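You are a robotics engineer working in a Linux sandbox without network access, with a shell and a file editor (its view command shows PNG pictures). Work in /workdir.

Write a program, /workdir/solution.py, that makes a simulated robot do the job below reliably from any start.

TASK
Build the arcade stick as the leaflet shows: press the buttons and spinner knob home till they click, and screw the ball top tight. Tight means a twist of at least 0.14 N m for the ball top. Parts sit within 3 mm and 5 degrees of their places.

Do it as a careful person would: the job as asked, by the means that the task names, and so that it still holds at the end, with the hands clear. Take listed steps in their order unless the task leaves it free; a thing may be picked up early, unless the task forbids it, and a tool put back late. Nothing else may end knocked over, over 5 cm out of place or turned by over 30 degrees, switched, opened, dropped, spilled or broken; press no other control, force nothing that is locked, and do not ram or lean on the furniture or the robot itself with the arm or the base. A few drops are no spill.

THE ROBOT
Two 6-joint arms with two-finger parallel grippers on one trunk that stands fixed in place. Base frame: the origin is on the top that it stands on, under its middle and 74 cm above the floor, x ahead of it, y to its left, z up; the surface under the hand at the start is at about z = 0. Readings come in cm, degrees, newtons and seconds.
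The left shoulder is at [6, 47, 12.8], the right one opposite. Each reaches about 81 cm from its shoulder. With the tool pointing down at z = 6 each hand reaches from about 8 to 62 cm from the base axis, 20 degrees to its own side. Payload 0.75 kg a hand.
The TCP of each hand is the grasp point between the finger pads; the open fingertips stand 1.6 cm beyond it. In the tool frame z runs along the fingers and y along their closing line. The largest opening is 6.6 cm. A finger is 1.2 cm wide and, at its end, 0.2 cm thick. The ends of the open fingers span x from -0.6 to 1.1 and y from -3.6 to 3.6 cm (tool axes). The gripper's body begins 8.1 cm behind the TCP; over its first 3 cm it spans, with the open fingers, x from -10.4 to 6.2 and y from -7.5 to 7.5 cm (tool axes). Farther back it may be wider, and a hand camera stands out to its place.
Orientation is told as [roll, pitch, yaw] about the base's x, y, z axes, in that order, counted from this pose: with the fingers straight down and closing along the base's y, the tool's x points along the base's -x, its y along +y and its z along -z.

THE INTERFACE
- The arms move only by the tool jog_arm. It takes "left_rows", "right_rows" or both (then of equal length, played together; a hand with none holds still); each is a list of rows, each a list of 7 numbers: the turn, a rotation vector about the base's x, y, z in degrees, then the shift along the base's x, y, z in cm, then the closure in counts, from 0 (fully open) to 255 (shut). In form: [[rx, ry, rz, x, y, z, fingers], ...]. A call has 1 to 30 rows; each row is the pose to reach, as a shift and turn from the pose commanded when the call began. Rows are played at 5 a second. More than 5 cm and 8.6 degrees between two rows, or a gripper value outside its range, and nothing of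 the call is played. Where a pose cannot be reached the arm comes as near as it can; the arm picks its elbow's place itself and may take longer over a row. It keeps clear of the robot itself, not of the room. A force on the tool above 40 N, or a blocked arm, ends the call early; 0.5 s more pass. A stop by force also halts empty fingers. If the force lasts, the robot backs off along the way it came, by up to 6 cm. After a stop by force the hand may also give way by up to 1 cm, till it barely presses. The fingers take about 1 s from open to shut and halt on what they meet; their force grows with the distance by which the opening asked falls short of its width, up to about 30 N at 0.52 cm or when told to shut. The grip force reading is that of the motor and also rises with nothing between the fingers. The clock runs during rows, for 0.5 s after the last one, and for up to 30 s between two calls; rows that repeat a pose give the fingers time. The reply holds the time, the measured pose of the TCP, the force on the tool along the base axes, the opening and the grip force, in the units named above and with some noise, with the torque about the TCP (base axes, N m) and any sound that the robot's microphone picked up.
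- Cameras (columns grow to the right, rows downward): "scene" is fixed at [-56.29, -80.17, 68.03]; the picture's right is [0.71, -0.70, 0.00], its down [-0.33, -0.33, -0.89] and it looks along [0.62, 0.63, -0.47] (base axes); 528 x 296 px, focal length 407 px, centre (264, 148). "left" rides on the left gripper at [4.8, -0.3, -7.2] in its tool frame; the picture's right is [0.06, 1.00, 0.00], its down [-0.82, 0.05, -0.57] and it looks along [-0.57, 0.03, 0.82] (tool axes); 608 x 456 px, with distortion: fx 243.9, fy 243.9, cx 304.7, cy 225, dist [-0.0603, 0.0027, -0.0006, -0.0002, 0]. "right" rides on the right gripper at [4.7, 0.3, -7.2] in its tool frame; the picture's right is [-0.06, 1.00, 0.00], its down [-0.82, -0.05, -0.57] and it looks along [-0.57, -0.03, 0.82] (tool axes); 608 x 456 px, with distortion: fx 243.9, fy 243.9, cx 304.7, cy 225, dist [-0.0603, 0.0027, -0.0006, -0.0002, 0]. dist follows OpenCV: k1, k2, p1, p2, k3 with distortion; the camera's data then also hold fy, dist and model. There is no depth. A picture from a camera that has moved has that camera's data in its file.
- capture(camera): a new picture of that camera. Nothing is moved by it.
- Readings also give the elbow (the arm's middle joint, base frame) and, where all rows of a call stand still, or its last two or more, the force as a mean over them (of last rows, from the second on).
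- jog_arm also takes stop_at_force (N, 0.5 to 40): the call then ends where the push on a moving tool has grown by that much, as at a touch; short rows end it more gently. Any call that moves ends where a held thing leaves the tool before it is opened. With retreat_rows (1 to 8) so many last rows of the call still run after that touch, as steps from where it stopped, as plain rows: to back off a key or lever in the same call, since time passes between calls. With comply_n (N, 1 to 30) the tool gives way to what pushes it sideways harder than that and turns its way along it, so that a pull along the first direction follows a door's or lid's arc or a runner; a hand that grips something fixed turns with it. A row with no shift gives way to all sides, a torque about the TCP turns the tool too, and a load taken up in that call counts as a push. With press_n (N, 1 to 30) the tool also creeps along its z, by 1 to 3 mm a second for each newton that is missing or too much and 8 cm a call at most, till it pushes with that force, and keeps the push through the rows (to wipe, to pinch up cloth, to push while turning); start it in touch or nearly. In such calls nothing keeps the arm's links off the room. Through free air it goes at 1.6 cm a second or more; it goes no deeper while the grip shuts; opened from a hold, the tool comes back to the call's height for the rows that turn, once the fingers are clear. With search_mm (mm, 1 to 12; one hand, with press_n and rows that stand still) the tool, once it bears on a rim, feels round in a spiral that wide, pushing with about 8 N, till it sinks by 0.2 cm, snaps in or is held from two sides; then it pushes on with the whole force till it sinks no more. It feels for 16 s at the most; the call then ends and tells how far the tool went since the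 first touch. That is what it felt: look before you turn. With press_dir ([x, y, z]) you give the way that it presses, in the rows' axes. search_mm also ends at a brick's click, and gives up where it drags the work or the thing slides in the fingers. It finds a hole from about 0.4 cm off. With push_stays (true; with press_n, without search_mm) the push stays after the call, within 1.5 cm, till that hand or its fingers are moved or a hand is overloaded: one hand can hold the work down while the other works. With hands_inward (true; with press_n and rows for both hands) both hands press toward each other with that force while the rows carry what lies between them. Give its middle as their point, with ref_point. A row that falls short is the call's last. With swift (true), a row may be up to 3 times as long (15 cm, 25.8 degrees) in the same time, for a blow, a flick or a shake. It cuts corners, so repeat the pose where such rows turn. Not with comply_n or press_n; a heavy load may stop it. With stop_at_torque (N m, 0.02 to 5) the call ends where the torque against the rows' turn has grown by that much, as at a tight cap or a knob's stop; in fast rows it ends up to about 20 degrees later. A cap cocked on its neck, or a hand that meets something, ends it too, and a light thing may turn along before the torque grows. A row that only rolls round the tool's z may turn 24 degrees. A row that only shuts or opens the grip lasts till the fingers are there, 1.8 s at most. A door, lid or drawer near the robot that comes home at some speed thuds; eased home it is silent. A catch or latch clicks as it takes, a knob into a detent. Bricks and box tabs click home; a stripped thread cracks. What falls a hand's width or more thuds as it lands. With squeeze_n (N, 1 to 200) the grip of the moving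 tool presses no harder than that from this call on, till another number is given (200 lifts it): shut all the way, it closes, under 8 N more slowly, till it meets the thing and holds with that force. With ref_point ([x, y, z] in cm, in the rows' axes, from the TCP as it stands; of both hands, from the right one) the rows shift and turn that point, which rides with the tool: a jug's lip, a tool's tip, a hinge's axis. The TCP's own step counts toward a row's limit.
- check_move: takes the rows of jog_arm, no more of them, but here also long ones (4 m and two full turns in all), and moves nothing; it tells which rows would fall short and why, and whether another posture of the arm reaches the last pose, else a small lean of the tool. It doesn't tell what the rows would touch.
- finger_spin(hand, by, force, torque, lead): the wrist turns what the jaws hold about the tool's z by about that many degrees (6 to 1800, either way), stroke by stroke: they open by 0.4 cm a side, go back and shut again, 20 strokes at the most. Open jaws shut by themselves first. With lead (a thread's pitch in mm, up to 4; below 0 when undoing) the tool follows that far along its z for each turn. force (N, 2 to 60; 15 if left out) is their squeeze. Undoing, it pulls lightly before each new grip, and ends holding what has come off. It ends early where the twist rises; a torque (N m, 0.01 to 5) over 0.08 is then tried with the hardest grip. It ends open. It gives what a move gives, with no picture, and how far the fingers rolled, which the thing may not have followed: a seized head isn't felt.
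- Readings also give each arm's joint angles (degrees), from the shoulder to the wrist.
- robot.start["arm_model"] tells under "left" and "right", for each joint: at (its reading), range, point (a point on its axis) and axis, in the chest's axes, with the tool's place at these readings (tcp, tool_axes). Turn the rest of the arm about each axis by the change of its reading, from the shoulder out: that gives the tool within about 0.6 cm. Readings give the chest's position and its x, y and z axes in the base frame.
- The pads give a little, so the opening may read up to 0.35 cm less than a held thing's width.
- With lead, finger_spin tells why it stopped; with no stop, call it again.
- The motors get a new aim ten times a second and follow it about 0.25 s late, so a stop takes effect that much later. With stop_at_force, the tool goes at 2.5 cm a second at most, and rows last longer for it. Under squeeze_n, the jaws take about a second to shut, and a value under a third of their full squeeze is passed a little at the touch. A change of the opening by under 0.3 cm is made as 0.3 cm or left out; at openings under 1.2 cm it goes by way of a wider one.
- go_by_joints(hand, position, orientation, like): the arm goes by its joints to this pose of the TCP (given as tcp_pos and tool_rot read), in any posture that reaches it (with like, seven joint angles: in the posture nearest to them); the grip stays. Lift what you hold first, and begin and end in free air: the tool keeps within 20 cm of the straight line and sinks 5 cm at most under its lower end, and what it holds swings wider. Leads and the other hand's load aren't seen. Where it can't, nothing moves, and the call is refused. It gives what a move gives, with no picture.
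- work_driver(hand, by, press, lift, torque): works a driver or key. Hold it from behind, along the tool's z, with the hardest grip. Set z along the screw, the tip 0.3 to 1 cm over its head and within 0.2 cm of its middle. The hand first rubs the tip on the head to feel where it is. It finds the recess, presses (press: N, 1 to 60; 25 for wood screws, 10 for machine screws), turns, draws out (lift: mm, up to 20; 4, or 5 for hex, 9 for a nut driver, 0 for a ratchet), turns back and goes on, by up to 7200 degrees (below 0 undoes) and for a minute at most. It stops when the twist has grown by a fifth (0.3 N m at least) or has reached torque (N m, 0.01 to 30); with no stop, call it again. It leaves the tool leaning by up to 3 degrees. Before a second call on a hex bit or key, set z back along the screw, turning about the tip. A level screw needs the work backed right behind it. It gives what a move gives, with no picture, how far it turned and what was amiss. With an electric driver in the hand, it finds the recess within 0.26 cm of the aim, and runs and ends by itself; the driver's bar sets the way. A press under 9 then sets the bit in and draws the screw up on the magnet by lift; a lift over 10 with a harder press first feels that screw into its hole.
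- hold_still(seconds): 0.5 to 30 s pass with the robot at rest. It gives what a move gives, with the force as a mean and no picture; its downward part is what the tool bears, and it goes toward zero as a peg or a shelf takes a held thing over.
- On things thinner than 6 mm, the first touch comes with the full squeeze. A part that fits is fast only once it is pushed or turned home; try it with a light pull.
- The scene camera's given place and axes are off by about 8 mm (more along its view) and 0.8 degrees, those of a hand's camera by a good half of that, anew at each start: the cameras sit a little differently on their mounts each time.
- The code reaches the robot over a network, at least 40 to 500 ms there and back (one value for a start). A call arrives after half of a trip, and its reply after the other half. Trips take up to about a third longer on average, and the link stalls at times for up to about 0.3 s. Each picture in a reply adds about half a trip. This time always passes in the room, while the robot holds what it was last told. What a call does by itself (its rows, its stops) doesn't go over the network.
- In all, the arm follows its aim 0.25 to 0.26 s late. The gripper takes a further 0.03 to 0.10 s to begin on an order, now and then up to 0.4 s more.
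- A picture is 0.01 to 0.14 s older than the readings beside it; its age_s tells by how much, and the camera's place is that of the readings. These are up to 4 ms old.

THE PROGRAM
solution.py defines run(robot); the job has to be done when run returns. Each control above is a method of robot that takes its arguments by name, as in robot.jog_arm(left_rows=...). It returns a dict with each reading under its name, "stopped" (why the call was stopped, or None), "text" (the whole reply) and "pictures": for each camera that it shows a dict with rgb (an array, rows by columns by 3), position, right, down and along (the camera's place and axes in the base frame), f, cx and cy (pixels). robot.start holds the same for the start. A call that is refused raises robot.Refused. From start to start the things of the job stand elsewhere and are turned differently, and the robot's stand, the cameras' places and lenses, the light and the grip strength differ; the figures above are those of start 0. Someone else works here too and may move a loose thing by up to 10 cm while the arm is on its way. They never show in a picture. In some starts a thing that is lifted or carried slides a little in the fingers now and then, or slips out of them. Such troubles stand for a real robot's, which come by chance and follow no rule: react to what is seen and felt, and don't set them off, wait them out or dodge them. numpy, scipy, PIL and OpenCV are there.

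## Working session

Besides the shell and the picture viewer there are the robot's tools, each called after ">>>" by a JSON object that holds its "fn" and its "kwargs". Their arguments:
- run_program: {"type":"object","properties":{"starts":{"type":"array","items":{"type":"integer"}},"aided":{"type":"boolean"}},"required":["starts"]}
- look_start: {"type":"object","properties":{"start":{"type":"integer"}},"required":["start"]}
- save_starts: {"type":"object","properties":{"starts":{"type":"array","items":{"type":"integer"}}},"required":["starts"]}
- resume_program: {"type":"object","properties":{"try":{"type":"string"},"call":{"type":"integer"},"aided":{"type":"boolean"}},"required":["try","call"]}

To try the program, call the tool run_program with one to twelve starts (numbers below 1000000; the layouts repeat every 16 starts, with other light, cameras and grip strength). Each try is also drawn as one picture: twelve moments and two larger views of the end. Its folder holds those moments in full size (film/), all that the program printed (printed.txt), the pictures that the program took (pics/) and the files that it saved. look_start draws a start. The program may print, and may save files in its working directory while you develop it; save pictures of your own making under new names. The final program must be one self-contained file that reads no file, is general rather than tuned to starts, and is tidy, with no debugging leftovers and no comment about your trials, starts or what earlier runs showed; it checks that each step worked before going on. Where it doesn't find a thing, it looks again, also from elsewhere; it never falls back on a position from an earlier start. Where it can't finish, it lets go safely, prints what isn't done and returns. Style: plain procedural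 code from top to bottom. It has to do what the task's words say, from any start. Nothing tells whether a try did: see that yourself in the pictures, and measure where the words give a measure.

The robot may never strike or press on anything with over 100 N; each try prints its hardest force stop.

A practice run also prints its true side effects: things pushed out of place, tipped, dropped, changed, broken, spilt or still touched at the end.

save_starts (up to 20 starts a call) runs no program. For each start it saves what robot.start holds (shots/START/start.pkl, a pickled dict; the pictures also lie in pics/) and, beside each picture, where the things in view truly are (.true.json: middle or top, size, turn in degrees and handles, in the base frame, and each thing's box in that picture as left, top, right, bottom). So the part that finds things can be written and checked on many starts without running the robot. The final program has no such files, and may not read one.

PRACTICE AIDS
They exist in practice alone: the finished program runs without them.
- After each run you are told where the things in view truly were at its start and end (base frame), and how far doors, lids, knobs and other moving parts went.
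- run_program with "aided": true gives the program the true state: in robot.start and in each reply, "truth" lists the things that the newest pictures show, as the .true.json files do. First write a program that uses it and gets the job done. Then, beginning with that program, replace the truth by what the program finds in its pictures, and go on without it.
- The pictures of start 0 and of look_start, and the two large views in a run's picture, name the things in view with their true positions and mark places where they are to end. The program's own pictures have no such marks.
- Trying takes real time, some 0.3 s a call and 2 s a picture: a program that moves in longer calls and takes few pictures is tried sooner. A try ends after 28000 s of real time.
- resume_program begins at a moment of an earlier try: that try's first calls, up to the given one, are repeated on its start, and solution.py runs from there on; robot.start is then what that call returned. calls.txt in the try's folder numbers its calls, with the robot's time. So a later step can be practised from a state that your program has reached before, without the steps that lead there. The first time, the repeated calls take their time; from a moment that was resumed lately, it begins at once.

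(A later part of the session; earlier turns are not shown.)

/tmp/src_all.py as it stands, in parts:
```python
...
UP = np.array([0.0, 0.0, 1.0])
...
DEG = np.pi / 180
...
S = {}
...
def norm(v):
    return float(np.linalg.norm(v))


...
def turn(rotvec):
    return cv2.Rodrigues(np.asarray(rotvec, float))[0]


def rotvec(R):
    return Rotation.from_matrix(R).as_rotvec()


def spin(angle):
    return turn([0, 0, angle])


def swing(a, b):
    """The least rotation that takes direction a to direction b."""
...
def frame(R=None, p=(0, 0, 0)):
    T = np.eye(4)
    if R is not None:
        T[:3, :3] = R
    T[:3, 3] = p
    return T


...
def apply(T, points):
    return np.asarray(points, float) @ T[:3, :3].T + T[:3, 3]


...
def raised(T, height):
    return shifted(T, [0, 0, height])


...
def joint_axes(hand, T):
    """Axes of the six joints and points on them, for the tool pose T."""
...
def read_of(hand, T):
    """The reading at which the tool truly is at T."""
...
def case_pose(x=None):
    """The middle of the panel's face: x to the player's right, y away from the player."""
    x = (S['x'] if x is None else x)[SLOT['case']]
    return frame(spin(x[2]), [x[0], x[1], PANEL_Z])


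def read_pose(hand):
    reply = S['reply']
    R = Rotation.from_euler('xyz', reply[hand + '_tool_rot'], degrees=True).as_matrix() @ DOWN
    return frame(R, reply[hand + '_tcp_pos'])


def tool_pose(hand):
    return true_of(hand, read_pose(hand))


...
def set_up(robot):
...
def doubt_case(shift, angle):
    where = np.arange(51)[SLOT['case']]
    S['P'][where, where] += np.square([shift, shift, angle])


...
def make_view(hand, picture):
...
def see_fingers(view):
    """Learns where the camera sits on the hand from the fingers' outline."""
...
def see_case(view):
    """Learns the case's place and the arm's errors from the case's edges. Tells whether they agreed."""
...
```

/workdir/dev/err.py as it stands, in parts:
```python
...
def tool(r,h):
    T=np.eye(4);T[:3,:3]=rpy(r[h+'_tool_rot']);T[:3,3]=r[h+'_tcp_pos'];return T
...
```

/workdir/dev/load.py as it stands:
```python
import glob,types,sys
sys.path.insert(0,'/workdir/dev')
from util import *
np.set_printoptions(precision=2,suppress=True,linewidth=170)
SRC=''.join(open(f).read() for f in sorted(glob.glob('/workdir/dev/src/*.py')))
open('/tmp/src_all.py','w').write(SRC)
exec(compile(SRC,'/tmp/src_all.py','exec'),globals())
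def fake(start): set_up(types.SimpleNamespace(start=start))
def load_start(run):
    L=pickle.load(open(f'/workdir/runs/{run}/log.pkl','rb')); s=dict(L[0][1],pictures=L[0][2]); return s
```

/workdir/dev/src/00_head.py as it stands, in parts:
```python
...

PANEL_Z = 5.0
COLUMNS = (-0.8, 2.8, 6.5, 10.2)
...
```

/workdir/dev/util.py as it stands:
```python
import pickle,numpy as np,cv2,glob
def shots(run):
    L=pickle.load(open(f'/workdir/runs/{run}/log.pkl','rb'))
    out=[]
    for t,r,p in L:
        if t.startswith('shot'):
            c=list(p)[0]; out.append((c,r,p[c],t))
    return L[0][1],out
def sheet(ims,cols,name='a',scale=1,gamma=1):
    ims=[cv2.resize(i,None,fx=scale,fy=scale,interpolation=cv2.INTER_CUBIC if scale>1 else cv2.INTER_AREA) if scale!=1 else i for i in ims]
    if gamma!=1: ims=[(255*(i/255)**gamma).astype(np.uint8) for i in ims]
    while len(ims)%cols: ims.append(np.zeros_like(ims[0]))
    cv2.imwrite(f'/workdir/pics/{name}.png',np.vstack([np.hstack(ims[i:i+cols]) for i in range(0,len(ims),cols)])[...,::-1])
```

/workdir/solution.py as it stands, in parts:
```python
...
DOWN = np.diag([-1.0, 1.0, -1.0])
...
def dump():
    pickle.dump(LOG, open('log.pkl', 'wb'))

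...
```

View /workdir/pics/a.png

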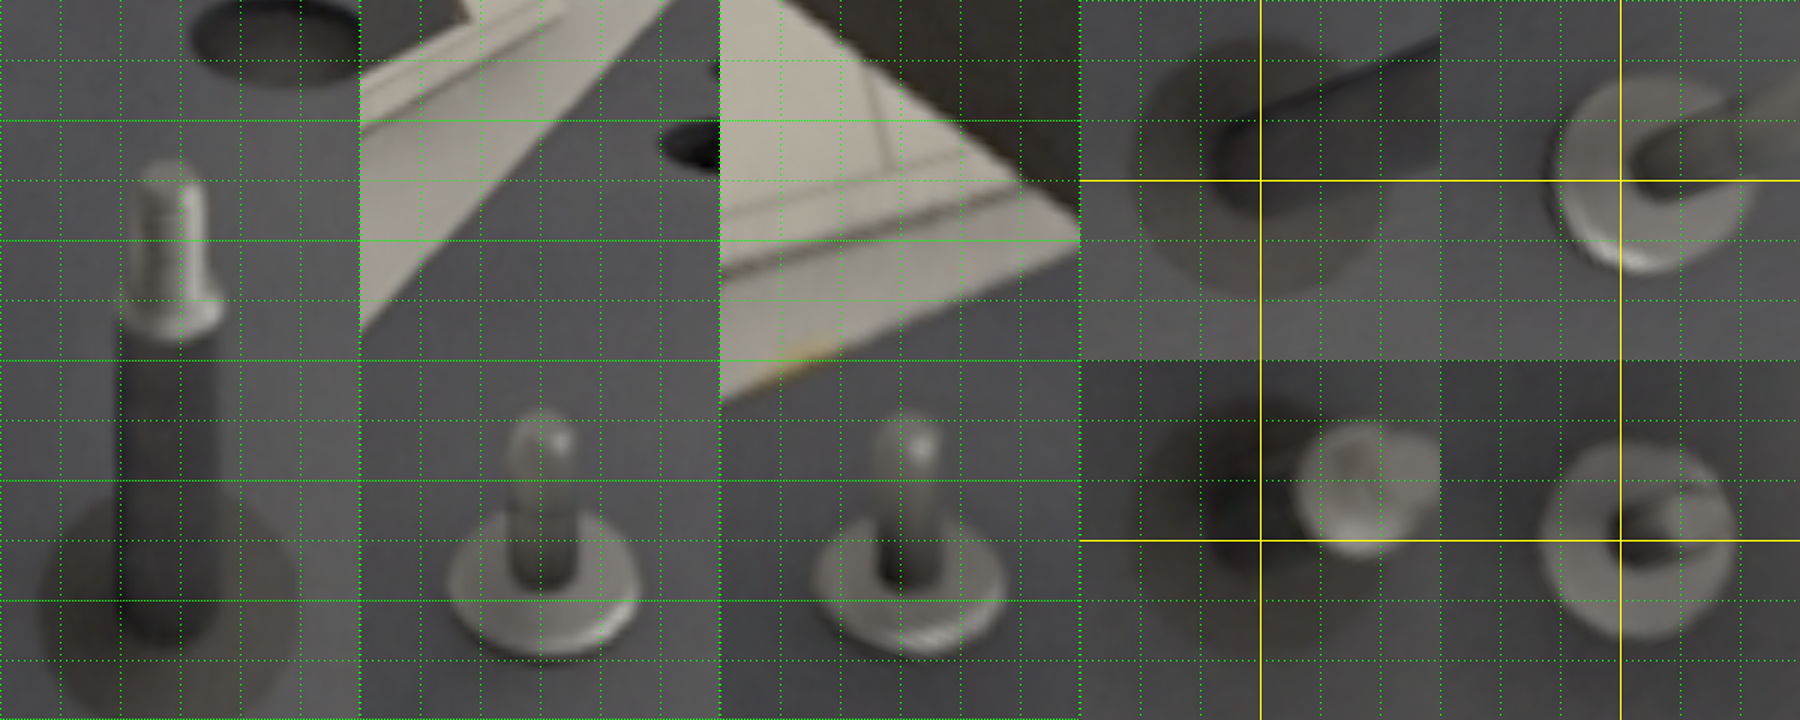

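```bash
cd /workdir/dev; sed -i 's/^PANEL_Z = 5.0/PANEL_Z = 5.5/' src/00_head.py; cat > an2.py <<'E'
import json,glob,numpy as np
def things(k):
    out={}
    for f in glob.glob(f'/workdir/shots/{k}/pics/*.true.json'):
        for t in json.load(open(f))['things']: out[(t['name'],*t['centre'])]=t
    return list(out.values())
if __name__=='__main__':
  SH=np.array([[6,47],[6,-47]])
  for k in range(16):
    T=things(k);c=[t for t in T if 'case' in t['name']][0];y=np.radians(c['yaw']);R=np.array([[np.cos(y),-np.sin(y)],[np.sin(y),np.cos(y)]])
    def d(p): return '%2.0f/%2.0f'%tuple(np.linalg.norm(SH-np.array(p[:2]),axis=1))
    W=lambda p:R@p+c['centre'][:2]
    print(k,'case',c['centre'][:2],c['yaw'],'stick',d(W([-9.8,-1.2])),'spin',d(W([-10.5,6.6])),'n0',d(W([-.8,-3.7])),'f3',d(W([10.2,1])),'b0',d(W([-.8,7])),'b3',d(W([10.2,7])))
    for n in ('large','small','knob','sleeve','washer','ball'):
        print('   ',n,*[d(t['centre']) for t in T if n in t['name']],end=';')
    print()
E
python an2.py
```

```text
0 case [29.8, 2.0] -90.0 stick 42/63 spin 46/67 n0 49/54 f3 61/46 b0 54/59 b3 63/50
    large 73/41 51/44 87/51 69/34 78/17 54/66 81/23 86/35;    small 18/77 24/85 44/88 36/59;    knob 45/101;    sleeve 32/73;    washer 34/86;    ball;
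1 case [34.8, -8.0] -90.0 stick 53/56 spin 57/61 n0 60/47 f3 72/41 b0 65/54 b3 74/46
    large 85/35 82/30 88/26 93/21 71/25 95/39 98/54 96/28;    small 54/43 61/66 29/79 45/50;    knob;    sleeve;    washer 46/79;    ball 39/68;
2 case [32.4, -4.7] -92.0 stick 49/58 spin 53/62 n0 56/49 f3 68/42 b0 61/54 b3 70/46
    large 78/30 87/41 63/34 49/47 70/24 78/17 85/15 95/18;    small 31/71 44/50 43/95 14/84;    knob 42/86;    sleeve 29/80;    washer 38/81;    ball;
3 case [19.8, 7.0] -90.0 stick 33/65 spin 36/68 n0 40/56 f3 52/46 b0 44/59 b3 54/48
    large 77/18 77/36 83/28 69/26 81/22 63/34 67/42 56/39;    small 24/74 19/83 38/93 16/96;    knob 26/68;    sleeve 20/76;    washer 26/86;    ball;
4 case [35.7, -13.3] -91.0 stick 58/52 spin 62/57 n0 65/43 f3 77/39 b0 70/50 b3 80/43
    large 90/15 93/27 79/22 70/30 101/29 102/16 88/33 96/48;    small 44/69 39/83 48/49;    knob 25/85;    sleeve 51/62;    washer 49/73;    ball 32/72;
5 case [34.8, 2.0] -90.0 stick 45/65 spin 49/69 n0 51/56 f3 63/49 b0 57/61 b3 66/53
    large 76/37 98/38 86/50 84/32 63/35 80/17 82/22 80/56;    small 25/71 25/75 46/50 38/77;    knob 24/88;    sleeve 33/83;    washer 40/87;    ball;
6 case [27.6, -4.0] -88.0 stick 46/56 spin 49/61 n0 53/47 f3 65/40 b0 58/52 b3 67/44
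    large 88/24 78/40 75/19 94/23 71/24 79/32 74/25 82/15;    small 15/93 16/79 34/73 28/80;    knob 24/71;    sleeve;    washer 35/84;    ball 32/62;
7 case [27.5, 9.7] -90.0 stick 34/70 spin 39/73 n0 41/60 f3 53/52 b0 46/64 b3 55/55
    large 34/61 73/22 63/32 70/40 44/79 71/28 80/34 81/17;    small 18/92 24/86 24/98 51/71;    knob 22/78;    sleeve 29/102;    washer 35/92;    ball;
8 case [39.0, 8.7] -90.0 stick 43/73 spin 48/77 n0 48/64 f3 59/57 b0 55/69 b3 63/61
    large 72/43 97/44 58/38 74/26 39/55 67/35 85/38 83/51;    small 27/92 35/65 27/76 40/107;    knob 34/84;    sleeve 16/90;    washer 38/92;    ball;
9 case [28.1, 3.1] -165.0 stick 51/62 spin 58/58 n0 46/58 f3 49/48 b0 56/50 b3 55/43
    large 96/47 65/38 74/22 75/36 81/53 85/46 85/15 78/29;    small 21/86 31/69 24/77 38/73;    knob 14/87;    sleeve 30/96;    washer 41/86;    ball;
10 case [23.7, 1.2] 108.0 stick 59/45 spin 60/39 n0 50/53 f3 39/59 b0 50/47 b3 39/56
    large 87/18 74/32 92/51 79/48 53/70 65/56 77/38 71/27;    small 32/80 21/78 54/96 48/79;    knob 21/100;    sleeve 43/82;    washer 37/96;    ball;
11 case [29.8, -3.0] -90.0 stick 46/58 spin 50/62 n0 53/49 f3 65/42 b0 58/54 b3 68/46
    large 92/42 102/28 96/20 86/17 78/30 82/37;    small 20/79 42/53 35/61 35/59;    knob 33/95;    sleeve;    washer 31/80;    ball 23/71;
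12 case [33.6, 11.7] -92.0 stick 37/74 spin 43/77 n0 42/64 f3 54/56 b0 49/69 b3 57/59
    large 83/30 67/45 44/51 73/32 75/47 85/22 64/31 85/45;    small 35/105 16/100 23/106 23/72;    knob 31/92;    sleeve 25/96;    washer;    ball 26/86;
13 case [26.1, -6.0] -4.0 stick 54/42 spin 47/49 n0 60/42 f3 61/51 b0 50/52 b3 56/56
    large 100/35 81/23 97/45 72/34 77/42 97/26 81/51 80/30;    small 19/87 45/67 47/73 59/67;    knob 31/98;    sleeve 26/75;    washer 39/87;    ball;
14 case [34.5, 17.2] -89.0 stick 34/79 spin 40/83 n0 38/70 f3 50/62 b0 46/74 b3 54/65
    large 63/52 71/49 36/59 67/42 73/25 65/61 54/41 41/53;    small 14/103 40/112 41/96 47/106;    knob 14/91;    sleeve 34/112;    washer 31/98;    ball;
15 case [34.8, 7.0] -90.0 stick 41/70 spin 46/74 n0 47/60 f3 58/53 b0 53/65 b3 62/57
    large 88/60 69/38 93/36 83/14 68/58 36/61 74/28 74/41;    small 24/83 52/98 28/79 25/75;    knob 21/74;    sleeve 23/89;    washer 37/93;    ball;
```

```bash
cd /workdir; ls runs/005_start0 runs/005_start0/film; python - <<'E'
import cv2,glob,numpy as np
f=sorted(glob.glob('/workdir/runs/005_start0/film/*'))
print(cv2.imread(f[0]).shape)
ims=[cv2.imread(x) for x in (f[1],f[5],f[7],f[9])]
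cv2.imwrite('/workdir/pics/a.png',np.vstack([np.hstack(ims[:2]),np.hstack(ims[2:])]))
E
python - <<'E'
import pickle
L=pickle.load(open('/workdir/runs/005_start0/log.pkl','rb'))
print(L[3][1]['text']); print(L[3][1].keys())
print(L[0][1]['arm_model']['left'])
E
```

```text
runs/005_start0:
calls.txt
film
film.png
log.pkl
pics
printed.txt
say.txt
solution.py

runs/005_start0/film:
00_0s.png
01_12s.png
02_24s.png
03_35s.png
04_47s.png
05_61s.png
06_80s.png
07_93s.png
08_106s.png
09_120s.png
10_134s.png
11_145s.png
(400, 640, 3)
time_s: 7.2
left_tcp_pos: [41.62, 49.83, 8.95]
left_tool_rot: [-0.3, 34.6, -0.1]
left_contact_force: [-3.6, -0.3, 0.3]
left_mean force: [-3.27, -0.33, -0.21]
left_moment: [-0.04, -0.07, 0.03]
left_opening: 6.61
left_gripper_force: 0.1
left_joint angles: [-3.5, 27.7, 0.0, 84.2, -1.8, 102.7, -3.5]
left_elbow: [25.22, 48.2, 36.59]
right_tcp_pos: [33.23, -11.64, 23.42]
right_tool_rot: [-0.8, 0.6, 0.4]
right_contact_force: [-0.9, -0.7, -1.1]
right_mean force: [-0.83, -1.1, -0.88]
right_moment: [0.06, 0.01, 0.02]
right_opening: 6.61
right_gripper_force: 0.1
right_joint angles: [52.4, 18.7, 0.0, 63.5, 0.1, 98.8, 52.0]
right_elbow: [15.3, -34.9, 39.31]
left joints allow a turn about the tool's z of: [170.0, -170.0]
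chest position: [0.01, 0.0, 12.79]
chest axes: [[1.0, 0.0, 0.0], [0.0, 1.0, 0.0], [0.0, 0.0, 1.0]]
dict_keys(['stopped', 'text', 'time_s', 'left_tcp_pos', 'left_tool_rot', 'left_contact_force', 'left_mean force', 'left_moment', 'left_opening', 'left_gripper_force', 'left_joint angles', 'left_elbow', 'right_tcp_pos', 'right_tool_rot', 'right_contact_force', 'right_mean force', 'right_moment', 'right_opening', 'right_gripper_force', 'right_joint angles', 'right_elbow', "left joints allow a turn about the tool's z of", 'chest position', 'chest axes', 'truth'])
{'at': [51.17, 12.95, 0.0, 67.61, 0.03, 100.33, 50.84], 'range': [[-175.0, 175.0], [-104.0, 70.0], [0.0, 0.0], [2.0, 178.0], [-175.0, 175.0], [-105.0, 126.0], [-175.0, 175.0]], 'point': [[6.0, 47.0, -4.8], [6.0, 47.0, 0.0], [6.0, 47.0, 0.0], [13.85, 37.24, 27.91], [26.22, 21.88, 31.19], [32.41, 14.19, 32.83], [32.3, 14.31, 22.36]], 'axis': [[0.0, 0.0, -1.0], [0.779, 0.627, 0.0], [0.0, 0.0, 0.0], [0.779, 0.627, 0.0], [-0.6185, 0.7684, -0.1641], [0.779, 0.627, -0.0005], [0.01, -0.0116, 0.9999]], 'slides': [False, False, False, False, False, False, False], 'tcp': [32.22, 14.42, 12.86], 'tool_axes': [[-0.9999, 0.0049, 0.0093], [0.005, 0.9999, 0.0116], [-0.0092, 0.0116, -0.9999]]}
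```

View /workdir/pics/a.png

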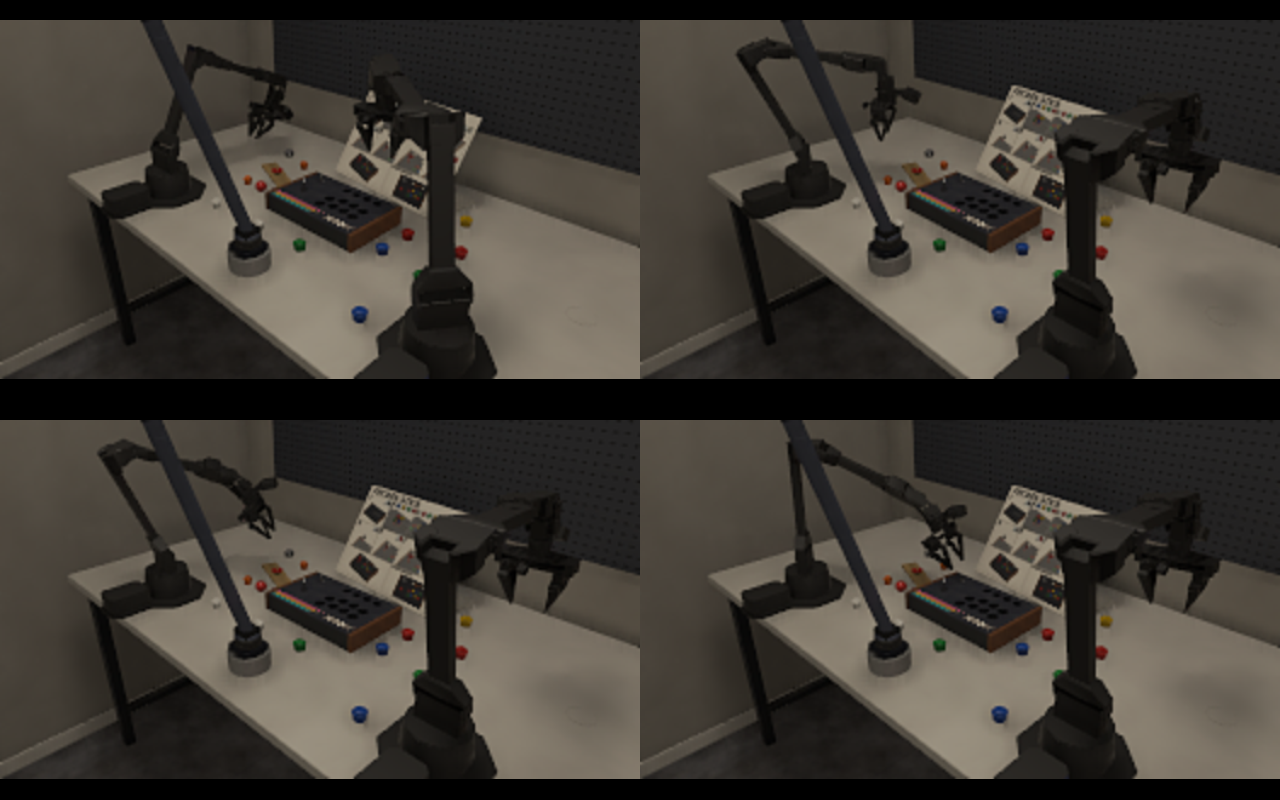

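```bash
cd /workdir/dev; cat > src/30_motion.py <<'E'
# ---------------------------------------------------------------- moving

def call(control, **arguments):
    S['reply'] = getattr(S['robot'], control)(**arguments)
    return S['reply']


def play(hand, reads, rest=1, **options):
    """Moves through poses, given as they should read. Tells whether the arm went all the way."""
    reads = list(reads) + [reads[-1]] * rest
    for first in range(0, len(reads), 30):
        now = read_pose(hand)
        rows = [[*map(float, rotvec(T[:3, :3] @ now[:3, :3].T) / DEG), *map(float, T[:3, 3] - now[:3, 3]),
                 S['grip'][hand]] for T in reads[first:first + 30]]
        if call('jog_arm', **{hand + '_rows': rows}, **options)['stopped']:
            return False
    return True


def line(a, b, step):
    """Poses on the straight way from a to b."""
    rotation, shift = rotvec(b[:3, :3] @ a[:3, :3].T), b[:3, 3] - a[:3, 3]
    count = int(max(norm(shift) / step, norm(rotation) / (6 * DEG))) + 1
    return [frame(turn(rotation * k) @ a[:3, :3], a[:3, 3] + shift * k) for k in np.arange(1, count + 1) / count]


def glide(hand, T, step=1.5, rest=1, **options):
    return play(hand, line(read_pose(hand), read_of(hand, T), step), rest, **options)


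def counts_for(opening):
    return int(np.clip(round((6.6 - opening) * 38.4), 0, 255))


def set_grip(hand, opening, rest=4, **options):
    S['grip'][hand] = counts_for(opening)
    return play(hand, [read_pose(hand)], rest, **options)


def look(hand):
    return make_view(hand, S['robot'].capture(camera=hand)['pictures'][hand])


def bearing(hand, point):
    reach = np.asarray(point)[:2] - S['shoulder'][hand][:2]
    return np.arctan2(reach[1], reach[0])


def attitude(yaw, tilt=0.0):
    """The tool's axes with its camera behind it as seen along yaw, the fingers pointing ahead by tilt."""
    return spin(yaw) @ turn([0, -tilt, 0]) @ DOWN


def polar(hand, T):
    """A pose as seen from the shoulder: bearing, radius, height, roll of the wrist and lean of the tool."""
    azimuth = bearing(hand, T[:3, 3])
    R = spin(-azimuth) @ T[:3, :3]
    lean = swing(-UP, R[:, 2])
    upright = lean.T @ R @ DOWN
    return np.r_[azimuth, norm((T[:3, 3] - S['shoulder'][hand])[:2]), T[2, 3],
                 np.arctan2(upright[1, 0], upright[0, 0]), rotvec(lean)[:2]]


def pose_at(hand, q):
    place = S['shoulder'][hand] * [1, 1, 0] + [q[1] * np.cos(q[0]), q[1] * np.sin(q[0]), q[2]]
    return frame(spin(q[0]) @ turn([q[4], q[5], 0]) @ spin(q[3]) @ DOWN, place)


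def arc(hand, a, b):
    """Poses on the way from a to b that goes round the shoulder."""
    qa, qb = polar(hand, a), polar(hand, b)
    d = np.abs(qb - qa)
    count = int(max(norm([d[0] * max(qa[1], qb[1]), d[1], d[2]]) / 3.5,
                    (abs(qb[0] + qb[3] - qa[0] - qa[3]) + norm(d[4:]) + 0.5 * d[0]) / (7 * DEG))) + 1
    return [pose_at(hand, qa + (qb - qa) * k) for k in np.arange(1, count + 1) / count]


E
cat > devlog.py <<'E'
# ---- development logging (not part of the final program)
import pickle, traceback, time
LOG = []
def say(*a):
    with open('say.txt', 'a') as f: print(*a, file=f)
class Logged:
    def __init__(self, robot):
        self.robot, self.start, self.Refused, self.n = robot, robot.start, robot.Refused, 0
        self.keep('start', {}, robot.start)
    def keep(self, name, kw, r):
        pics = {c: dict(p, rgb=cv2.imencode('.png', p['rgb'])[1]) for c, p in (r.get('pictures') or {}).items()}
        LOG.append((name, kw, {k: v for k, v in r.items() if k != 'pictures'}, pics, {k: (S[k].copy() if k in S else None) for k in ('x', 'P')} if name == 'capture' else None))
    def __getattr__(self, name):
        def f(**kw):
            r = getattr(self.robot, name)(**kw); self.n += 1
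            self.keep(name, kw, r)
            return r
        return f
def show(h, tag=''):
    r = S['reply']; extra = [l for l in r['text'].split('\n') if not l.startswith(('left', 'right', 'chest', 'time_s', 'truth'))]
    say(len(LOG) - 1, tag, 't', r['time_s'], np.round(tool_pose(h)[:3, 3], 2), 'F', r[h + '_contact_force'], 'M', r[h + '_moment'], 'open', r[h + '_opening'], r[h + '_gripper_force'], 'stop', r['stopped'], *[e[:300] for e in extra])
def truth(name, src=None):
    src = src or [l for l in LOG if l[2].get('truth')][-1][2]
    return [t for t in src['truth'] if name in t['name']]
_run = run
def run(robot):
    np.set_printoptions(precision=2, suppress=True, linewidth=200)
    try: _run(Logged(robot))
    except Exception: say(traceback.format_exc()); print(traceback.format_exc()[-600:])
    pickle.dump(LOG, open('log.pkl', 'wb'))
E
cat > xcommon.py <<'E'
def hop(h, T, z=17):
    now = tool_pose(h)
    a = frame(now[:3,:3], [*now[:2,3], max(z, now[2,3])]); b = frame(T[:3,:3], [*T[:2,3], max(z, T[2,3])])
    P = line(now, a, 3) + arc(h, a, b) + line(b, T, 2.5)
    return play(h, [read_of(h, p) for p in P])
def park(h): hop(h, pose_at(h, [0, 30, 22, 0, 0, 0]), 20)
def calibrate(h):
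    see_fingers(look(h))
    if not S['case_known']:
        c = truth('case', S['robot'].start)[0]; S['x'][48:] = [*c['centre'][:2], c['yaw'] * DEG]; doubt_case(.3, .02); S['case_known'] = True
    c = case_pose()[:3, 3]; az = bearing(h, c); r = min(norm((c - S['shoulder'][h])[:2]), 50)
    for da, dr, z, roll, tilt in ((0, -2, 22, 0, 0), (-.1, 0, 18, 1.2, 0), (.1, -4, 18, -1.2, 0), (0, -4, 16, 0, -.4)):
        hop(h, pose_at(h, [az + da, r + dr, z, roll, 0, tilt])); v = look(h); say('case', see_case(v), v.get('agree'))
def settle(h, T, n=4, tol=.05, log=False):
    for k in range(n):
        e = T[:3, 3] - tool_pose(h)[:3, 3]
        if log: say('   err', np.round(e * 10, 1), np.round(rotvec(T[:3,:3] @ tool_pose(h)[:3,:3].T) / DEG, 1))
        if norm(e) < tol: break
        glide(h, T, rest=0)
def hole(place): return apply(case_pose(), [*HOLES[place], 0])
E
cat > x4.py <<'E'
def run(robot):
    set_up(robot)
    park('left'); h = 'right'; calibrate(h)
    for xy, place, mode in (((25.9, -18.9), ('near', 3), 0), ((35.9, -19.2), ('far', 3), 1)):
        T = frame(attitude(bearing(h, xy)), [*xy, 2.9])
        S['grip'][h] = counts_for(4.8)
        hop(h, raised(T, 3)); settle(h, raised(T, 3), 8, .02, True); look(h)
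        glide(h, T, .6); settle(h, T, 6, .02, True); look(h)
        set_grip(h, 0, 6); show(h, 'gripped'); look(h)
        glide(h, raised(T, 4)); show(h, 'lifted'); look(h)
        p = hole(place); T = frame(attitude(bearing(h, p)), p + [0, 0, 2.9])
        hop(h, raised(T, 1.2)); settle(h, raised(T, 1.2), 3); v = look(h); say(see_case(v), v.get('agree'), truth('large'))
        p = hole(place); T = frame(attitude(bearing(h, p)), p + [0, 0, 2.9])
        settle(h, raised(T, .5), 8, .02, True); look(h); show(h, 'over')
        if mode == 0:
            for k in range(5):
                glide(h, raised(tool_pose(h), -.35), .2, 2); show(h, 'down')
        else:
            play(h, [read_pose(h)], 5, press_n=6); show(h, 'press6')
        look(h)
        set_grip(h, 4.2); show(h, 'open'); look(h)
        glide(h, raised(T, 2.5)); set_grip(h, 0, 6); look(h); say([t for t in truth('large') if t['centre'][2] > 3])
        settle(h, raised(T, .7), 5, .05); show(h, 'above')
        for f in (10, 20, 30):
            play(h, [read_pose(h)], 5, press_n=f); show(h, 'press%d' % f)
        glide(h, raised(T, 4)); show(h, 'up'); look(h); say([t for t in truth('large') if t['centre'][2] > 3])
E
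cat > mk.sh <<'E'
#!/bin/bash
cd /workdir/dev; cat src/*.py "$@" devlog.py > ../solution.py; python -m py_compile ../solution.py
E
chmod +x mk.sh; ./mk.sh xcommon.py x4.py
```

```text
(no output)
```

>>> {"fn": "run_program", "kwargs": {"starts": [0], "aided": true}}

```text
start 0: the program ran to its end; ended at 140 s after 120 calls; force stops 0; side effects: none; picture: runs/006_start0/film.png
truly, at the start (base frame, cm): arcade stick case middle [29.8, 2.0, 4.6], turned -90.0 degrees; shaft sleeve middle [27.0, 23.0, 1.3], turned 143.0 degrees; dust washer middle [36.9, 33.2, 2.1], turned -113.0 degrees; large arcade button middle [35.9, -19.2, 1.2], turned -164.0 degrees; large arcade button middle [12.8, -3.4, 1.2], turned 25.0 degrees; large arcade button middle [52.4, -26.3, 1.2], turned 15.0 degrees; large arcade button middle [25.9, -18.9, 1.2], turned 171.0 degrees; large arcade button middle [4.1, -30.6, 1.2], turned -28.0 degrees; large arcade button middle [43.6, 7.7, 1.2], turned 101.0 degrees; large arcade button middle [23.1, -32.0, 1.2], turned 27.0 degrees; large arcade button middle [38.1, -33.2, 1.2], turned 86.0 degrees; small arcade button middle [10.9, 29.5, 1.2], turned -159.0 degrees; small arcade button middle [26.7, 35.3, 1.2], turned -54.0 degrees; small arcade button middle [47.1, 31.3, 1.2], turned -7.0 degrees; small arcade button middle [12.0, 11.3, 1.2], turned -17.0 degrees; spinner knob middle [51.2, 43.3, 0.9], turned 29.0 degrees
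truly, at the end (base frame, cm): arcade stick case middle [29.8, 2.0, 4.6], turned -90.0 degrees; shaft sleeve middle [27.0, 23.0, 1.3], turned 143.0 degrees; dust washer middle [36.9, 33.2, 2.1], turned -113.0 degrees; large arcade button middle [30.7, -8.4, 6.2], turned -148.0 degrees; large arcade button middle [12.8, -3.4, 1.2], turned 25.0 degrees; large arcade button middle [52.4, -26.3, 1.2], turned 15.0 degrees; large arcade button middle [26.9, -8.3, 5.1], turned 169.0 degrees; large arcade button middle [4.1, -30.6, 1.2], turned -28.0 degrees; large arcade button middle [43.6, 7.7, 1.2], turned 101.0 degrees; large arcade button middle [38.1, -33.2, 1.2], turned 86.0 degrees; small arcade button middle [10.9, 29.5, 1.2], turned -159.0 degrees; small arcade button middle [26.7, 35.3, 1.2], turned -54.0 degrees; small arcade button middle [47.1, 31.3, 1.2], turned -7.0 degrees; small arcade button middle [12.0, 11.3, 1.2], turned -17.0 degrees; spinner knob middle [51.2, 43.3, 0.9], turned 29.0 degrees; ball top middle [26.3, 28.3, 1.6], turned 87.0 degrees
```

```bash
cd /workdir; cut -c1-420 runs/006_start0/say.txt
```

```text
case True (315, 308)
case True (366, 357)
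case True (333, 329)
case True (282, 275)
   err [  0.4   1.  -10.7] [-1.1  0.7 -0.1]
   err [1.5 2.7 2.3] [ 0.5 -0.4  0.1]
   err [0.5 1.9 2.2] [ 0.4 -0.2  0.1]
   err [-0.8 -0.2  1.6] [0.  0.1 0.1]
   err [-0.8 -0.6  1.5] [-0.   0.2  0.2]
   err [ 0.5 -0.2  0.1] [ 0.3 -0.2 -0.2]
   err [ 0.2 -0.8  0.1] [ 0.  -0.3 -0.3]
   err [-1.4 -1.9 -0. ] [-0.3  0.2  0.2]
   err [-1.3 -0.8 -7.4] [-0.8  0.7  0.1]
   err [-0.2  0.6  0.1] [-0.1  0.1  0.1]
   err [0.7 0.8 2.1] [ 0.2 -0.   0.1]
   err [1.6 1.3 1.9] [ 0.4 -0.2  0. ]
   err [1.8 0.6 1.7] [ 0.3 -0.4 -0.4]
   err [1.4 0.6 1.5] [ 0.4 -0.3 -0.1]
29 gripped t 41.9 [ 26.02 -18.8    2.84] F [-0.3, -0.3, 0.2] M [-0.02, -0.05, 0.0] open 3.15 30.0 stop None
31 lifted t 43.6 [ 26.03 -19.02   6.5 ] F [-0.2, -0.3, -2.3] M [0.07, -0.06, 0.02] open 3.15 29.7 stop None
True (132, 106) [{'name': 'large arcade button', 'centre': [35.9, -19.2, 1.2], 'size': [3.3, 3.3, 2.5], 'yaw': -164.0, 'tilt': 0, 'foot_top_z': [0.0, 2.5]}, {'name': 'large arcade button', 'centre': [12.8, -3.4, 1.2], 'size': [3.3, 3.3, 2.5], 'yaw': 25.0, 'tilt': 0, 'foot_top_z': [0.0, 2.5]}, {'name': 'large arcade button', 'centre': [52.4, -26.3, 1.2], 'size': [3.3, 3.3, 2.5], 'yaw': 15.0, 'tilt': 0, 'foot_top_z': [
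   err [ 1.3  1.7 -4.4] [ 0.4 -0.3 -0.1]
   err [-0.3 -1.4 -3.6] [-0.4  0.1 -0. ]
   err [-0.1 -1.  -0.7] [-0.3  0.1 -0.1]
   err [0.5 0.4 1.7] [ 0.2 -0.1 -0.1]
   err [-0.   0.6  1.8] [ 0.2 -0.1 -0.2]
   err [-0.   0.7  1.9] [ 0.3  0.  -0.2]
   err [0.3 0.9 1.9] [ 0.3 -0.1  0. ]
   err [0.3 0.8 1.8] [ 0.3 -0.1  0.2]
46 over t 56.9 [27.07 -8.4   8.74] F [0.2, -0.3, -0.4] M [-0.04, 0.05, 0.02] open 3.15 30.1 stop None
47 down t 58.6 [27.14 -8.22  8.78] F [-0.1, 0.0, -0.5] M [-0.12, 0.03, 0.02] open 3.15 30.3 stop None
48 down t 60.1 [27.2  -8.09  8.76] F [1.3, 1.5, 1.2] M [-0.05, 0.03, 0.03] open 3.15 29.5 stop None
49 down t 61.5 [27.21 -8.04  8.59] F [-0.2, 1.2, 1.3] M [-0.08, 0.02, 0.0] open 3.15 29.8 stop None
50 down t 63.0 [27.23 -8.04  8.43] F [-0.4, 0.3, 2.0] M [-0.09, 0.02, 0.03] open 3.15 29.5 stop None
51 down t 64.5 [27.22 -8.01  8.36] F [-1.0, -1.3, 9.5] M [-0.15, -0.09, 0.01] open 3.15 30.1 stop None
53 open t 66.6 [27.23 -7.99  8.15] F [1.2, 1.4, 1.6] M [-0.04, 0.05, -0.01] open 4.26 0.2 stop None
[{'name': 'large arcade button', 'centre': [26.8, -8.3, 6.3], 'size': [3.3, 3.3, 2.5], 'yaw': 178.0, 'tilt': 24, 'foot_top_z': [4.2, 8.4]}]
62 above t 75.6 [27.09 -8.41  9.31] F [-1.1, -2.2, 4.4] M [0.09, -0.07, 0.01] open 0.0 21.4 stop None
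63 press10 t 77.5 [27.09 -8.41  9.31] F [-2.4, -4.2, 12.0] M [-0.06, 0.01, -0.01] open 0.0 21.7 stop None
64 press20 t 79.3 [27.17 -8.3   7.87] F [-3.5, -6.2, 23.5] M [-0.35, 0.14, 0.0] open 0.0 21.0 stop None
65 press30 t 81.2 [27.17 -8.3   7.87] F [-4.6, -9.0, 31.1] M [-0.43, 0.22, 0.02] open 0.0 20.7 stop None
66 up t 82.9 [26.76 -8.73  9.43] F [-0.5, -1.2, -1.4] M [0.06, 0.0, 0.02] open 0.0 21.5 stop None
[{'name': 'large arcade button', 'centre': [26.9, -8.3, 5.1], 'size': [3.3, 3.3, 2.5], 'yaw': 169.0, 'tilt': 0, 'foot_top_z': [3.9, 6.4]}]
   err [ -0.5  -3.9 -12.6] [-1.   1.3 -0.2]
   err [ 0.4 -1.4 -0.6] [-0.   0.3 -0.1]
   err [0.1 0.7 1.5] [ 0.  -0.2  0.3]
   err [0.8 1.3 2.3] [ 0.3 -0.5 -0. ]
   err [-0.1  1.7  2.5] [ 0.5 -0.3 -0.1]
   err [-0.4  0.6  2.2] [ 0.2  0.  -0.1]
   err [-0.2  0.3  2.1] [ 0.2  0.  -0.1]
   err [1.1 0.4 2. ] [ 0.2 -0.3  0. ]
   err [ -3.1  -4.  -12. ] [-1.2  1.   0. ]
   err [-0.3  0.7 -0.9] [ 0.   0.4 -0.1]
   err [1.2 0.4 1.8] [ 0.1 -0.1 -0.1]
   err [2.1 1.  2.5] [ 0.4 -0.4  0.1]
   err [1.8 1.1 2.4] [ 0.3 -0.4 -0. ]
   err [0.4 0.5 1.4] [ 0.1 -0.3 -0.1]
86 gripped t 104.2 [ 36.09 -19.11   2.81] F [0.2, 0.5, -0.8] M [-0.09, 0.05, -0.01] open 3.15 29.5 stop None
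88 lifted t 105.9 [ 35.9  -19.29   6.31] F [-0.1, -0.6, -2.3] M [0.09, -0.07, -0.01] open 3.15 30.3 stop None
True (140, 114) [{'name': 'large arcade button', 'centre': [30.7, -8.4, 7.8], 'size': [3.3, 3.3, 2.5], 'yaw': -150.0, 'tilt': 1, 'foot_top_z': [6.5, 9.0]}, {'name': 'large arcade button', 'centre': [12.8, -3.4, 1.2], 'size': [3.3, 3.3, 2.5], 'yaw': 25.0, 'tilt': 0, 'foot_top_z': [0.0, 2.5]}, {'name': 'large arcade button', 'centre': [52.4, -26.3, 1.2], 'size': [3.3, 3.3, 2.5], 'yaw': 15.0, 'tilt': 0, 'foot_top_z': [0
   err [ 1.1  2.2 -3.9] [ 0.7 -0.4  0.2]
   err [-1.3 -2.5 -3.5] [-0.4  0.3 -0.2]
   err [-0.2 -0.8 -0.3] [-0.1  0.1 -0.2]
   err [ 0.1 -0.3  0.6] [-0.1  0.1 -0.1]
   err [ 0.3 -0.1  0.8] [-0.   0.   0.3]
   err [1.  0.9 0.8] [ 0.3 -0.1  0.2]
   err [1.6 0.9 0.7] [ 0.3 -0.3 -0.3]
   err [1.5 0.7 0.6] [ 0.3 -0.4 -0.2]
103 over t 119.2 [31.01 -8.25  8.84] F [-2.3, -1.1, -0.7] M [-0.08, 0.1, 0.0] open 3.15 30.1 stop None
104 press6 t 121.4 [31.26 -7.89  8.38] F [0.0, -1.4, 13.4] M [-0.12, 0.03, -0.04] open 3.15 30.2 stop None
106 open t 123.5 [31.22 -7.97  7.87] F [1.0, -0.1, 2.9] M [-0.06, 0.02, 0.03] open 4.26 0.1 stop None
[{'name': 'large arcade button', 'centre': [30.7, -8.5, 6.4], 'size': [3.3, 3.3, 2.5], 'yaw': -152.0, 'tilt': 35, 'foot_top_z': [4.0, 8.7]}, {'name': 'large arcade button', 'centre': [26.9, -8.3, 5.1], 'size': [3.3, 3.3, 2.5], 'yaw': 169.0, 'tilt': 0, 'foot_top_z': [3.9, 6.4]}]
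115 above t 132.5 [30.85 -8.39  9.15] F [-2.8, -2.6, -0.1] M [0.1, -0.06, 0.01] open 0.0 21.2 stop None
116 press10 t 134.3 [30.84 -8.35  9.1 ] F [-2.1, -3.5, 10.3] M [-0.04, 0.06, 0.05] open 0.0 21.3 stop None
117 press20 t 136.2 [30.83 -8.35  9.09] F [-4.7, -10.0, 22.5] M [-0.2, 0.13, -0.01] open 0.0 20.3 stop None
118 press30 t 138.1 [30.83 -8.36  9.08] F [-7.9, -13.8, 31.6] M [-0.27, 0.16, 0.01] open 0.0 20.7 stop None
119 up t 139.5 [30.79 -8.39  9.91] F [-1.6, -2.5, -0.4] M [0.1, -0.05, 0.02] open 0.0 21.3 stop None
[{'name': 'large arcade button', 'centre': [30.7, -8.4, 6.2], 'size': [3.3, 3.3, 2.5], 'yaw': -148.0, 'tilt': 18, 'foot_top_z': [4.3, 8.1]}, {'name': 'large arcade button', 'centre': [26.9, -8.3, 5.1], 'size': [3.3, 3.3, 2.5], 'yaw': 169.0, 'tilt': 0, 'foot_top_z': [3.9, 6.4]}]
```

```bash
cd /workdir/dev; cat > ik.py <<'E'
from load import *
def getlog(run): 
    L=pickle.load(open(f'/workdir/runs/{run}/log.pkl','rb'))
    for l in L:
        for p in l[3].values(): p['rgb']=cv2.imdecode(p['rgb'],1)
    return L
def start_of(L): return dict(L[0][2],pictures=L[0][3])
def joints(hand,T):
    axes,pts=joint_axes(hand,T);sh,el,wr=pts[0],pts[2],pts[3];side=axes[1];out=np.cross(side,UP)
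    def ang(a,b,ax): return np.arctan2(np.cross(a,b)@ax,a@b)
    return np.array([np.arctan2(out[1],out[0]),ang(UP,el-sh,side),ang(el-sh,wr-el,side),ang(side,axes[4],axes[3]),ang(axes[3],T[:3,2],axes[4]),ang(axes[4],T[:3,1],T[:3,2])])
E
cat > an3.py <<'E'
from ik import *
L=getlog('006_start0');fake(start_of(L));h='right';cmd=read_pose(h)
print(L[64][2]['text'])
for n,(name,kw,r,p,_) in enumerate(L):
    if name!='jog_arm' or h+'_rows' not in kw: continue
    row=np.array(kw[h+'_rows'][-1]);cmd=frame(turn(row[:3]*DEG)@cmd[:3,:3],cmd[:3,3]+row[3:6]);S['reply']=r;m=read_pose(h)
    if n<68: print(n,len(kw[h+'_rows']),'q',joints(h,m)/DEG,'cmd-q',(joints(h,cmd)-joints(h,m))/DEG,np.round(cmd[:3,3]-m[:3,3],2),kw.get('press_n',''))
E
python an3.py
```

```text
time_s: 79.3
left_tcp_pos: [35.89, 47.06, 22.25]
left_tool_rot: [-0.9, 0.3, 0.3]
left_contact_force: [0.0, 0.2, -0.3]
left_mean force: [0.54, 0.11, 0.16]
left_moment: [0.0, 0.03, 0.0]
left_opening: 6.61
left_gripper_force: 0.1
left_joint angles: [-0.7, -11.2, 0.0, 103.4, 0.9, 88.1, -0.5]
left_elbow: [6.01, 47.0, 43.4]
right_tcp_pos: [27.0, -8.73, 8.11]
right_tool_rot: [3.1, 0.5, 57.6]
right_contact_force: [-3.5, -6.2, 23.5]
right_mean force: [-1.12, -2.79, 12.59]
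right_moment: [-0.35, 0.14, 0.0]
right_opening: 0.0
right_gripper_force: 21.0
right_joint angles: [59.8, 20.0, 0.0, 91.3, 3.4, 69.2, 1.0]
right_elbow: [14.01, -33.3, 39.01]
right joints allow a turn about the tool's z of: [170.0, -170.0]
chest position: [0.01, 0.0, 12.79]
chest axes: [[1.0, 0.0, 0.0002], [0.0, 1.0, -0.0001], [-0.0002, 0.0001, 1.0]]
3 14 q [63.61 37.02 43.82  0.91 99.66 -0.14] cmd-q [ 0.5  -0.08  0.2  -0.91 -0.62  0.24] [-0.03  0.18 -0.04] 
5 13 q [ 56.73  41.6   43.57   4.23  97.58 -68.22] cmd-q [ 0.3  -1.15  2.04 -1.01 -2.93  0.14] [ 0.22  0.19 -0.11] 
7 23 q [68.52 34.36 56.89  2.32 93.2  70.05] cmd-q [-0.06 -0.71 -0.11  0.4   0.07  0.01] [-0.1  -0.01  0.63] 
9 17 q [61.97 17.46 86.07  5.67 56.11 -1.03] cmd-q [ 0.35 -0.52  0.24 -1.17 -0.71  1.24] [0.1  0.03 0.32] 
11 13 q [ 53.09  15.2  105.24   3.37  59.68   0.69] cmd-q [ 0.49  1.29 -0.09 -1.07 -0.83  1.38] [ 0.14  0.14 -0.74] 
12 1 q [ 53.08  17.34 105.29   3.36  59.49   0.87] cmd-q [ 0.57  1.21 -0.51 -1.11 -0.99  1.38] [ 0.3   0.4  -0.52] 
13 1 q [ 53.08  17.41 105.17   3.24  59.33   0.92] cmd-q [ 0.65  1.01 -0.75 -1.06 -1.02  1.35] [ 0.36  0.59 -0.3 ] 
14 1 q [ 53.11  17.47 104.94   3.23  59.     0.95] cmd-q [ 0.7   0.76 -0.76 -0.99 -0.73  1.28] [ 0.28  0.57 -0.14] 
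15 1 q [ 53.2   17.44 104.96   3.11  58.91   1.2 ] cmd-q [ 0.66  0.54 -0.79 -0.79 -0.34  0.95] [0.19 0.52 0.01] 
16 1 q [ 53.24  17.42 104.69   3.33  59.71   0.76] cmd-q [ 0.58  0.34 -0.55 -0.81 -0.76  1.07] [0.25 0.5  0.02] 
17 1 q [ 53.14  17.42 104.66   3.56  59.54   0.44] cmd-q [ 0.6   0.14 -0.28 -1.07 -1.01  1.52] [0.27 0.42 0.02] 
18 1 q [ 53.15  17.41 104.66   3.33  59.03   1.04] cmd-q [ 0.62 -0.04 -0.02 -1.11 -0.74  1.38] [0.13 0.23 0.02] 
19 1 q [ 53.1   17.04 105.04   3.33  59.14   0.89] cmd-q [ 0.68  0.14 -0.13 -1.12 -0.58  1.36] [ 0.09  0.24 -0.04] 
21 7 q [ 53.13  19.37 107.2    3.25  53.84   1.02] cmd-q [ 0.74  1.35 -0.13 -1.11 -0.76  1.36] [-0.03  0.16 -0.77] 
22 1 q [ 53.1   20.47 107.41   3.32  53.44   0.92] cmd-q [ 0.82  1.48 -0.35 -1.08 -0.54  1.32] [-0.06  0.22 -0.76] 
23 1 q [ 53.25  20.77 107.46   3.22  53.38   1.12] cmd-q [ 0.75  1.29 -0.59 -0.97 -0.28  1.07] [ 0.01  0.3  -0.54] 
24 1 q [ 53.32  20.75 107.43   3.23  53.74   1.11] cmd-q [ 0.62  1.12 -0.79 -0.86 -0.38  0.84] [ 0.17  0.44 -0.36] 
25 1 q [ 53.32  20.81 107.29   3.46  53.82   0.58] cmd-q [ 0.48  0.88 -0.86 -0.99 -0.56  1.15] [ 0.36  0.49 -0.2 ] 
26 1 q [ 53.31  20.8  107.25   3.34  53.86   0.94] cmd-q [ 0.36  0.66 -0.89 -1.01 -0.78  1.11] [ 0.5   0.55 -0.05] 
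27 1 q [ 53.17  20.79 107.17   3.45  53.66   0.63] cmd-q [ 0.37  0.46 -0.84 -1.12 -0.81  1.37] [0.52 0.54 0.05] 
29 7 q [ 53.01  20.77 107.1    3.56  53.35   0.59] cmd-q [ 0.53  0.48 -0.77 -1.24 -0.5   1.42] [0.37 0.45 0.01] 
31 4 q [ 53.02  16.78 104.18   3.08  60.85   1.23] cmd-q [ 0.69 -0.05 -0.88 -0.87 -0.22  0.88] [0.25 0.58 0.41] 
33 12 q [59.87 29.76 76.92  3.45 73.28  0.28] cmd-q [ 0.47  0.97 -0.41 -0.89 -0.24  1.07] [ 0.06  0.24 -0.56] 
34 1 q [59.89 30.68 77.28  3.29 73.33  1.45] cmd-q [ 0.48  0.88 -0.1  -0.83 -0.3   0.53] [-0.03  0.13 -0.64] 
35 1 q [59.91 30.7  77.9   3.3  73.12  0.96] cmd-q [ 0.47  0.73 -0.36 -0.79 -0.18  0.49] [ 0.02  0.22 -0.4 ] 
36 1 q [59.92 30.66 77.96  3.41 73.31  0.84] cmd-q [ 0.46  0.63 -0.68 -0.86 -0.25  0.56] [ 0.14  0.37 -0.16] 
38 1 q [59.89 30.76 77.95  3.5  72.31  0.83] cmd-q [ 0.45  0.85 -0.3  -0.99 -0.47  0.67] [ 0.11  0.23 -0.53] 
39 1 q [59.93 30.93 78.29  3.41 71.9   0.87] cmd-q [ 0.41  0.92 -0.26 -1.01 -0.29  0.71] [ 0.1   0.13 -0.59] 
40 1 q [59.9  31.12 78.47  3.42 72.03  0.84] cmd-q [ 0.39  0.78 -0.4  -1.05 -0.24  0.77] [ 0.15  0.17 -0.43] 
41 1 q [59.88 31.14 78.45  3.31 72.04  0.76] cmd-q [ 0.4   0.62 -0.5  -0.98 -0.2   0.92] [ 0.16  0.23 -0.25] 
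42 1 q [59.91 31.13 78.48  3.21 72.02  0.82] cmd-q [ 0.37  0.47 -0.64 -0.8  -0.14  1.  ] [ 0.16  0.3  -0.06] 
43 1 q [59.89 31.13 78.49  3.32 72.1   0.97] cmd-q [ 0.37  0.32 -0.79 -0.74 -0.16  0.95] [0.19 0.4  0.12] 
44 1 q [59.89 31.13 78.47  3.33 72.11  1.17] cmd-q [ 0.36  0.18 -0.92 -0.69 -0.19  0.69] [0.22 0.48 0.3 ] 
45 1 q [59.9  31.14 78.42  3.33 72.15  1.18] cmd-q [ 0.35  0.02 -1.   -0.63 -0.27  0.42] [0.25 0.55 0.46] 
47 4 q [59.93 31.15 78.32  3.32 71.73  1.19] cmd-q [ 0.32  0.23 -0.54 -0.62 -0.43  0.41] [0.17 0.37 0.08] 
48 4 q [59.9  31.11 78.43  3.41 71.16  1.2 ] cmd-q [ 0.35  0.49 -0.28 -0.72 -0.45  0.41] [ 0.11  0.24 -0.25] 
49 4 q [59.92 31.11 78.78  3.41 70.52  1.19] cmd-q [ 0.33  0.73 -0.29 -0.73 -0.38  0.43] [ 0.1   0.2  -0.43] 
50 4 q [59.9  31.17 79.02  3.42 70.11  1.14] cmd-q [ 0.35  0.9  -0.19 -0.73 -0.55  0.48] [ 0.09  0.2  -0.61] 
51 4 q [59.92 31.2  79.12  3.42 69.88  1.15] cmd-q [ 0.33  1.12  0.05 -0.73 -0.9   0.48] [ 0.09  0.17 -0.9 ] 
53 5 q [59.92 31.38 79.27  3.43 69.55  1.23] cmd-q [ 0.32  0.94 -0.1  -0.74 -0.57  0.4 ] [ 0.08  0.15 -0.69] 
55 3 q [59.93 31.25 77.16  3.42 74.93  0.84] cmd-q [ 0.29 -0.57 -0.99 -0.76 -0.09  0.39] [0.31 0.46 0.9 ] 
56 7 q [59.93 31.14 76.82  3.41 75.38  0.77] cmd-q [ 0.28 -0.47 -0.65 -0.75 -0.54  0.46] [0.3  0.44 0.65] 
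58 1 q [59.89 30.85 77.76  3.5  72.42  0.83] cmd-q [ 0.29 -0.46 -0.24 -0.9  -0.57  0.58] [0.24 0.25 0.45] 
59 1 q [59.88 30.62 78.09  3.39 72.13  0.74] cmd-q [ 0.3  -0.21 -0.19 -0.92 -0.28  0.74] [0.16 0.13 0.24] 
60 1 q [59.88 30.3  78.23  3.39 72.3   0.75] cmd-q [ 0.3   0.35 -0.29 -0.93 -0.15  0.88] [ 0.15  0.11 -0.14] 
61 1 q [59.84 30.35 78.38  3.4  72.28  1.  ] cmd-q [ 0.35  0.87 -0.54 -0.95 -0.01  0.78] [ 0.15  0.17 -0.41] 
62 1 q [59.88 30.47 78.31  3.3  72.43  1.08] cmd-q [ 0.36  1.26 -0.73 -0.87 -0.02  0.6 ] [ 0.16  0.25 -0.62] 
63 6 q [59.88 30.47 78.31  3.3  72.43  1.08] cmd-q [ 0.36  1.26 -0.73 -0.87 -0.02  0.6 ] [ 0.16  0.25 -0.62] 10
64 6 q [59.83 31.17 80.17  3.34 69.07  1.04] cmd-q [ 0.41  0.56 -2.59 -0.91  3.34  0.64] [0.05 0.15 0.83] 20
65 6 q [59.83 31.04 80.37  3.34 68.8   1.13] cmd-q [ 0.41  0.69 -2.79 -0.91  3.62  0.55] [0.05 0.15 0.83] 30
66 5 q [59.92 31.48 76.55  3.6  76.12  0.45] cmd-q [ 0.38 -1.43 -5.34 -1.08  5.56  0.87] [0.37 0.53 3.78] 
```

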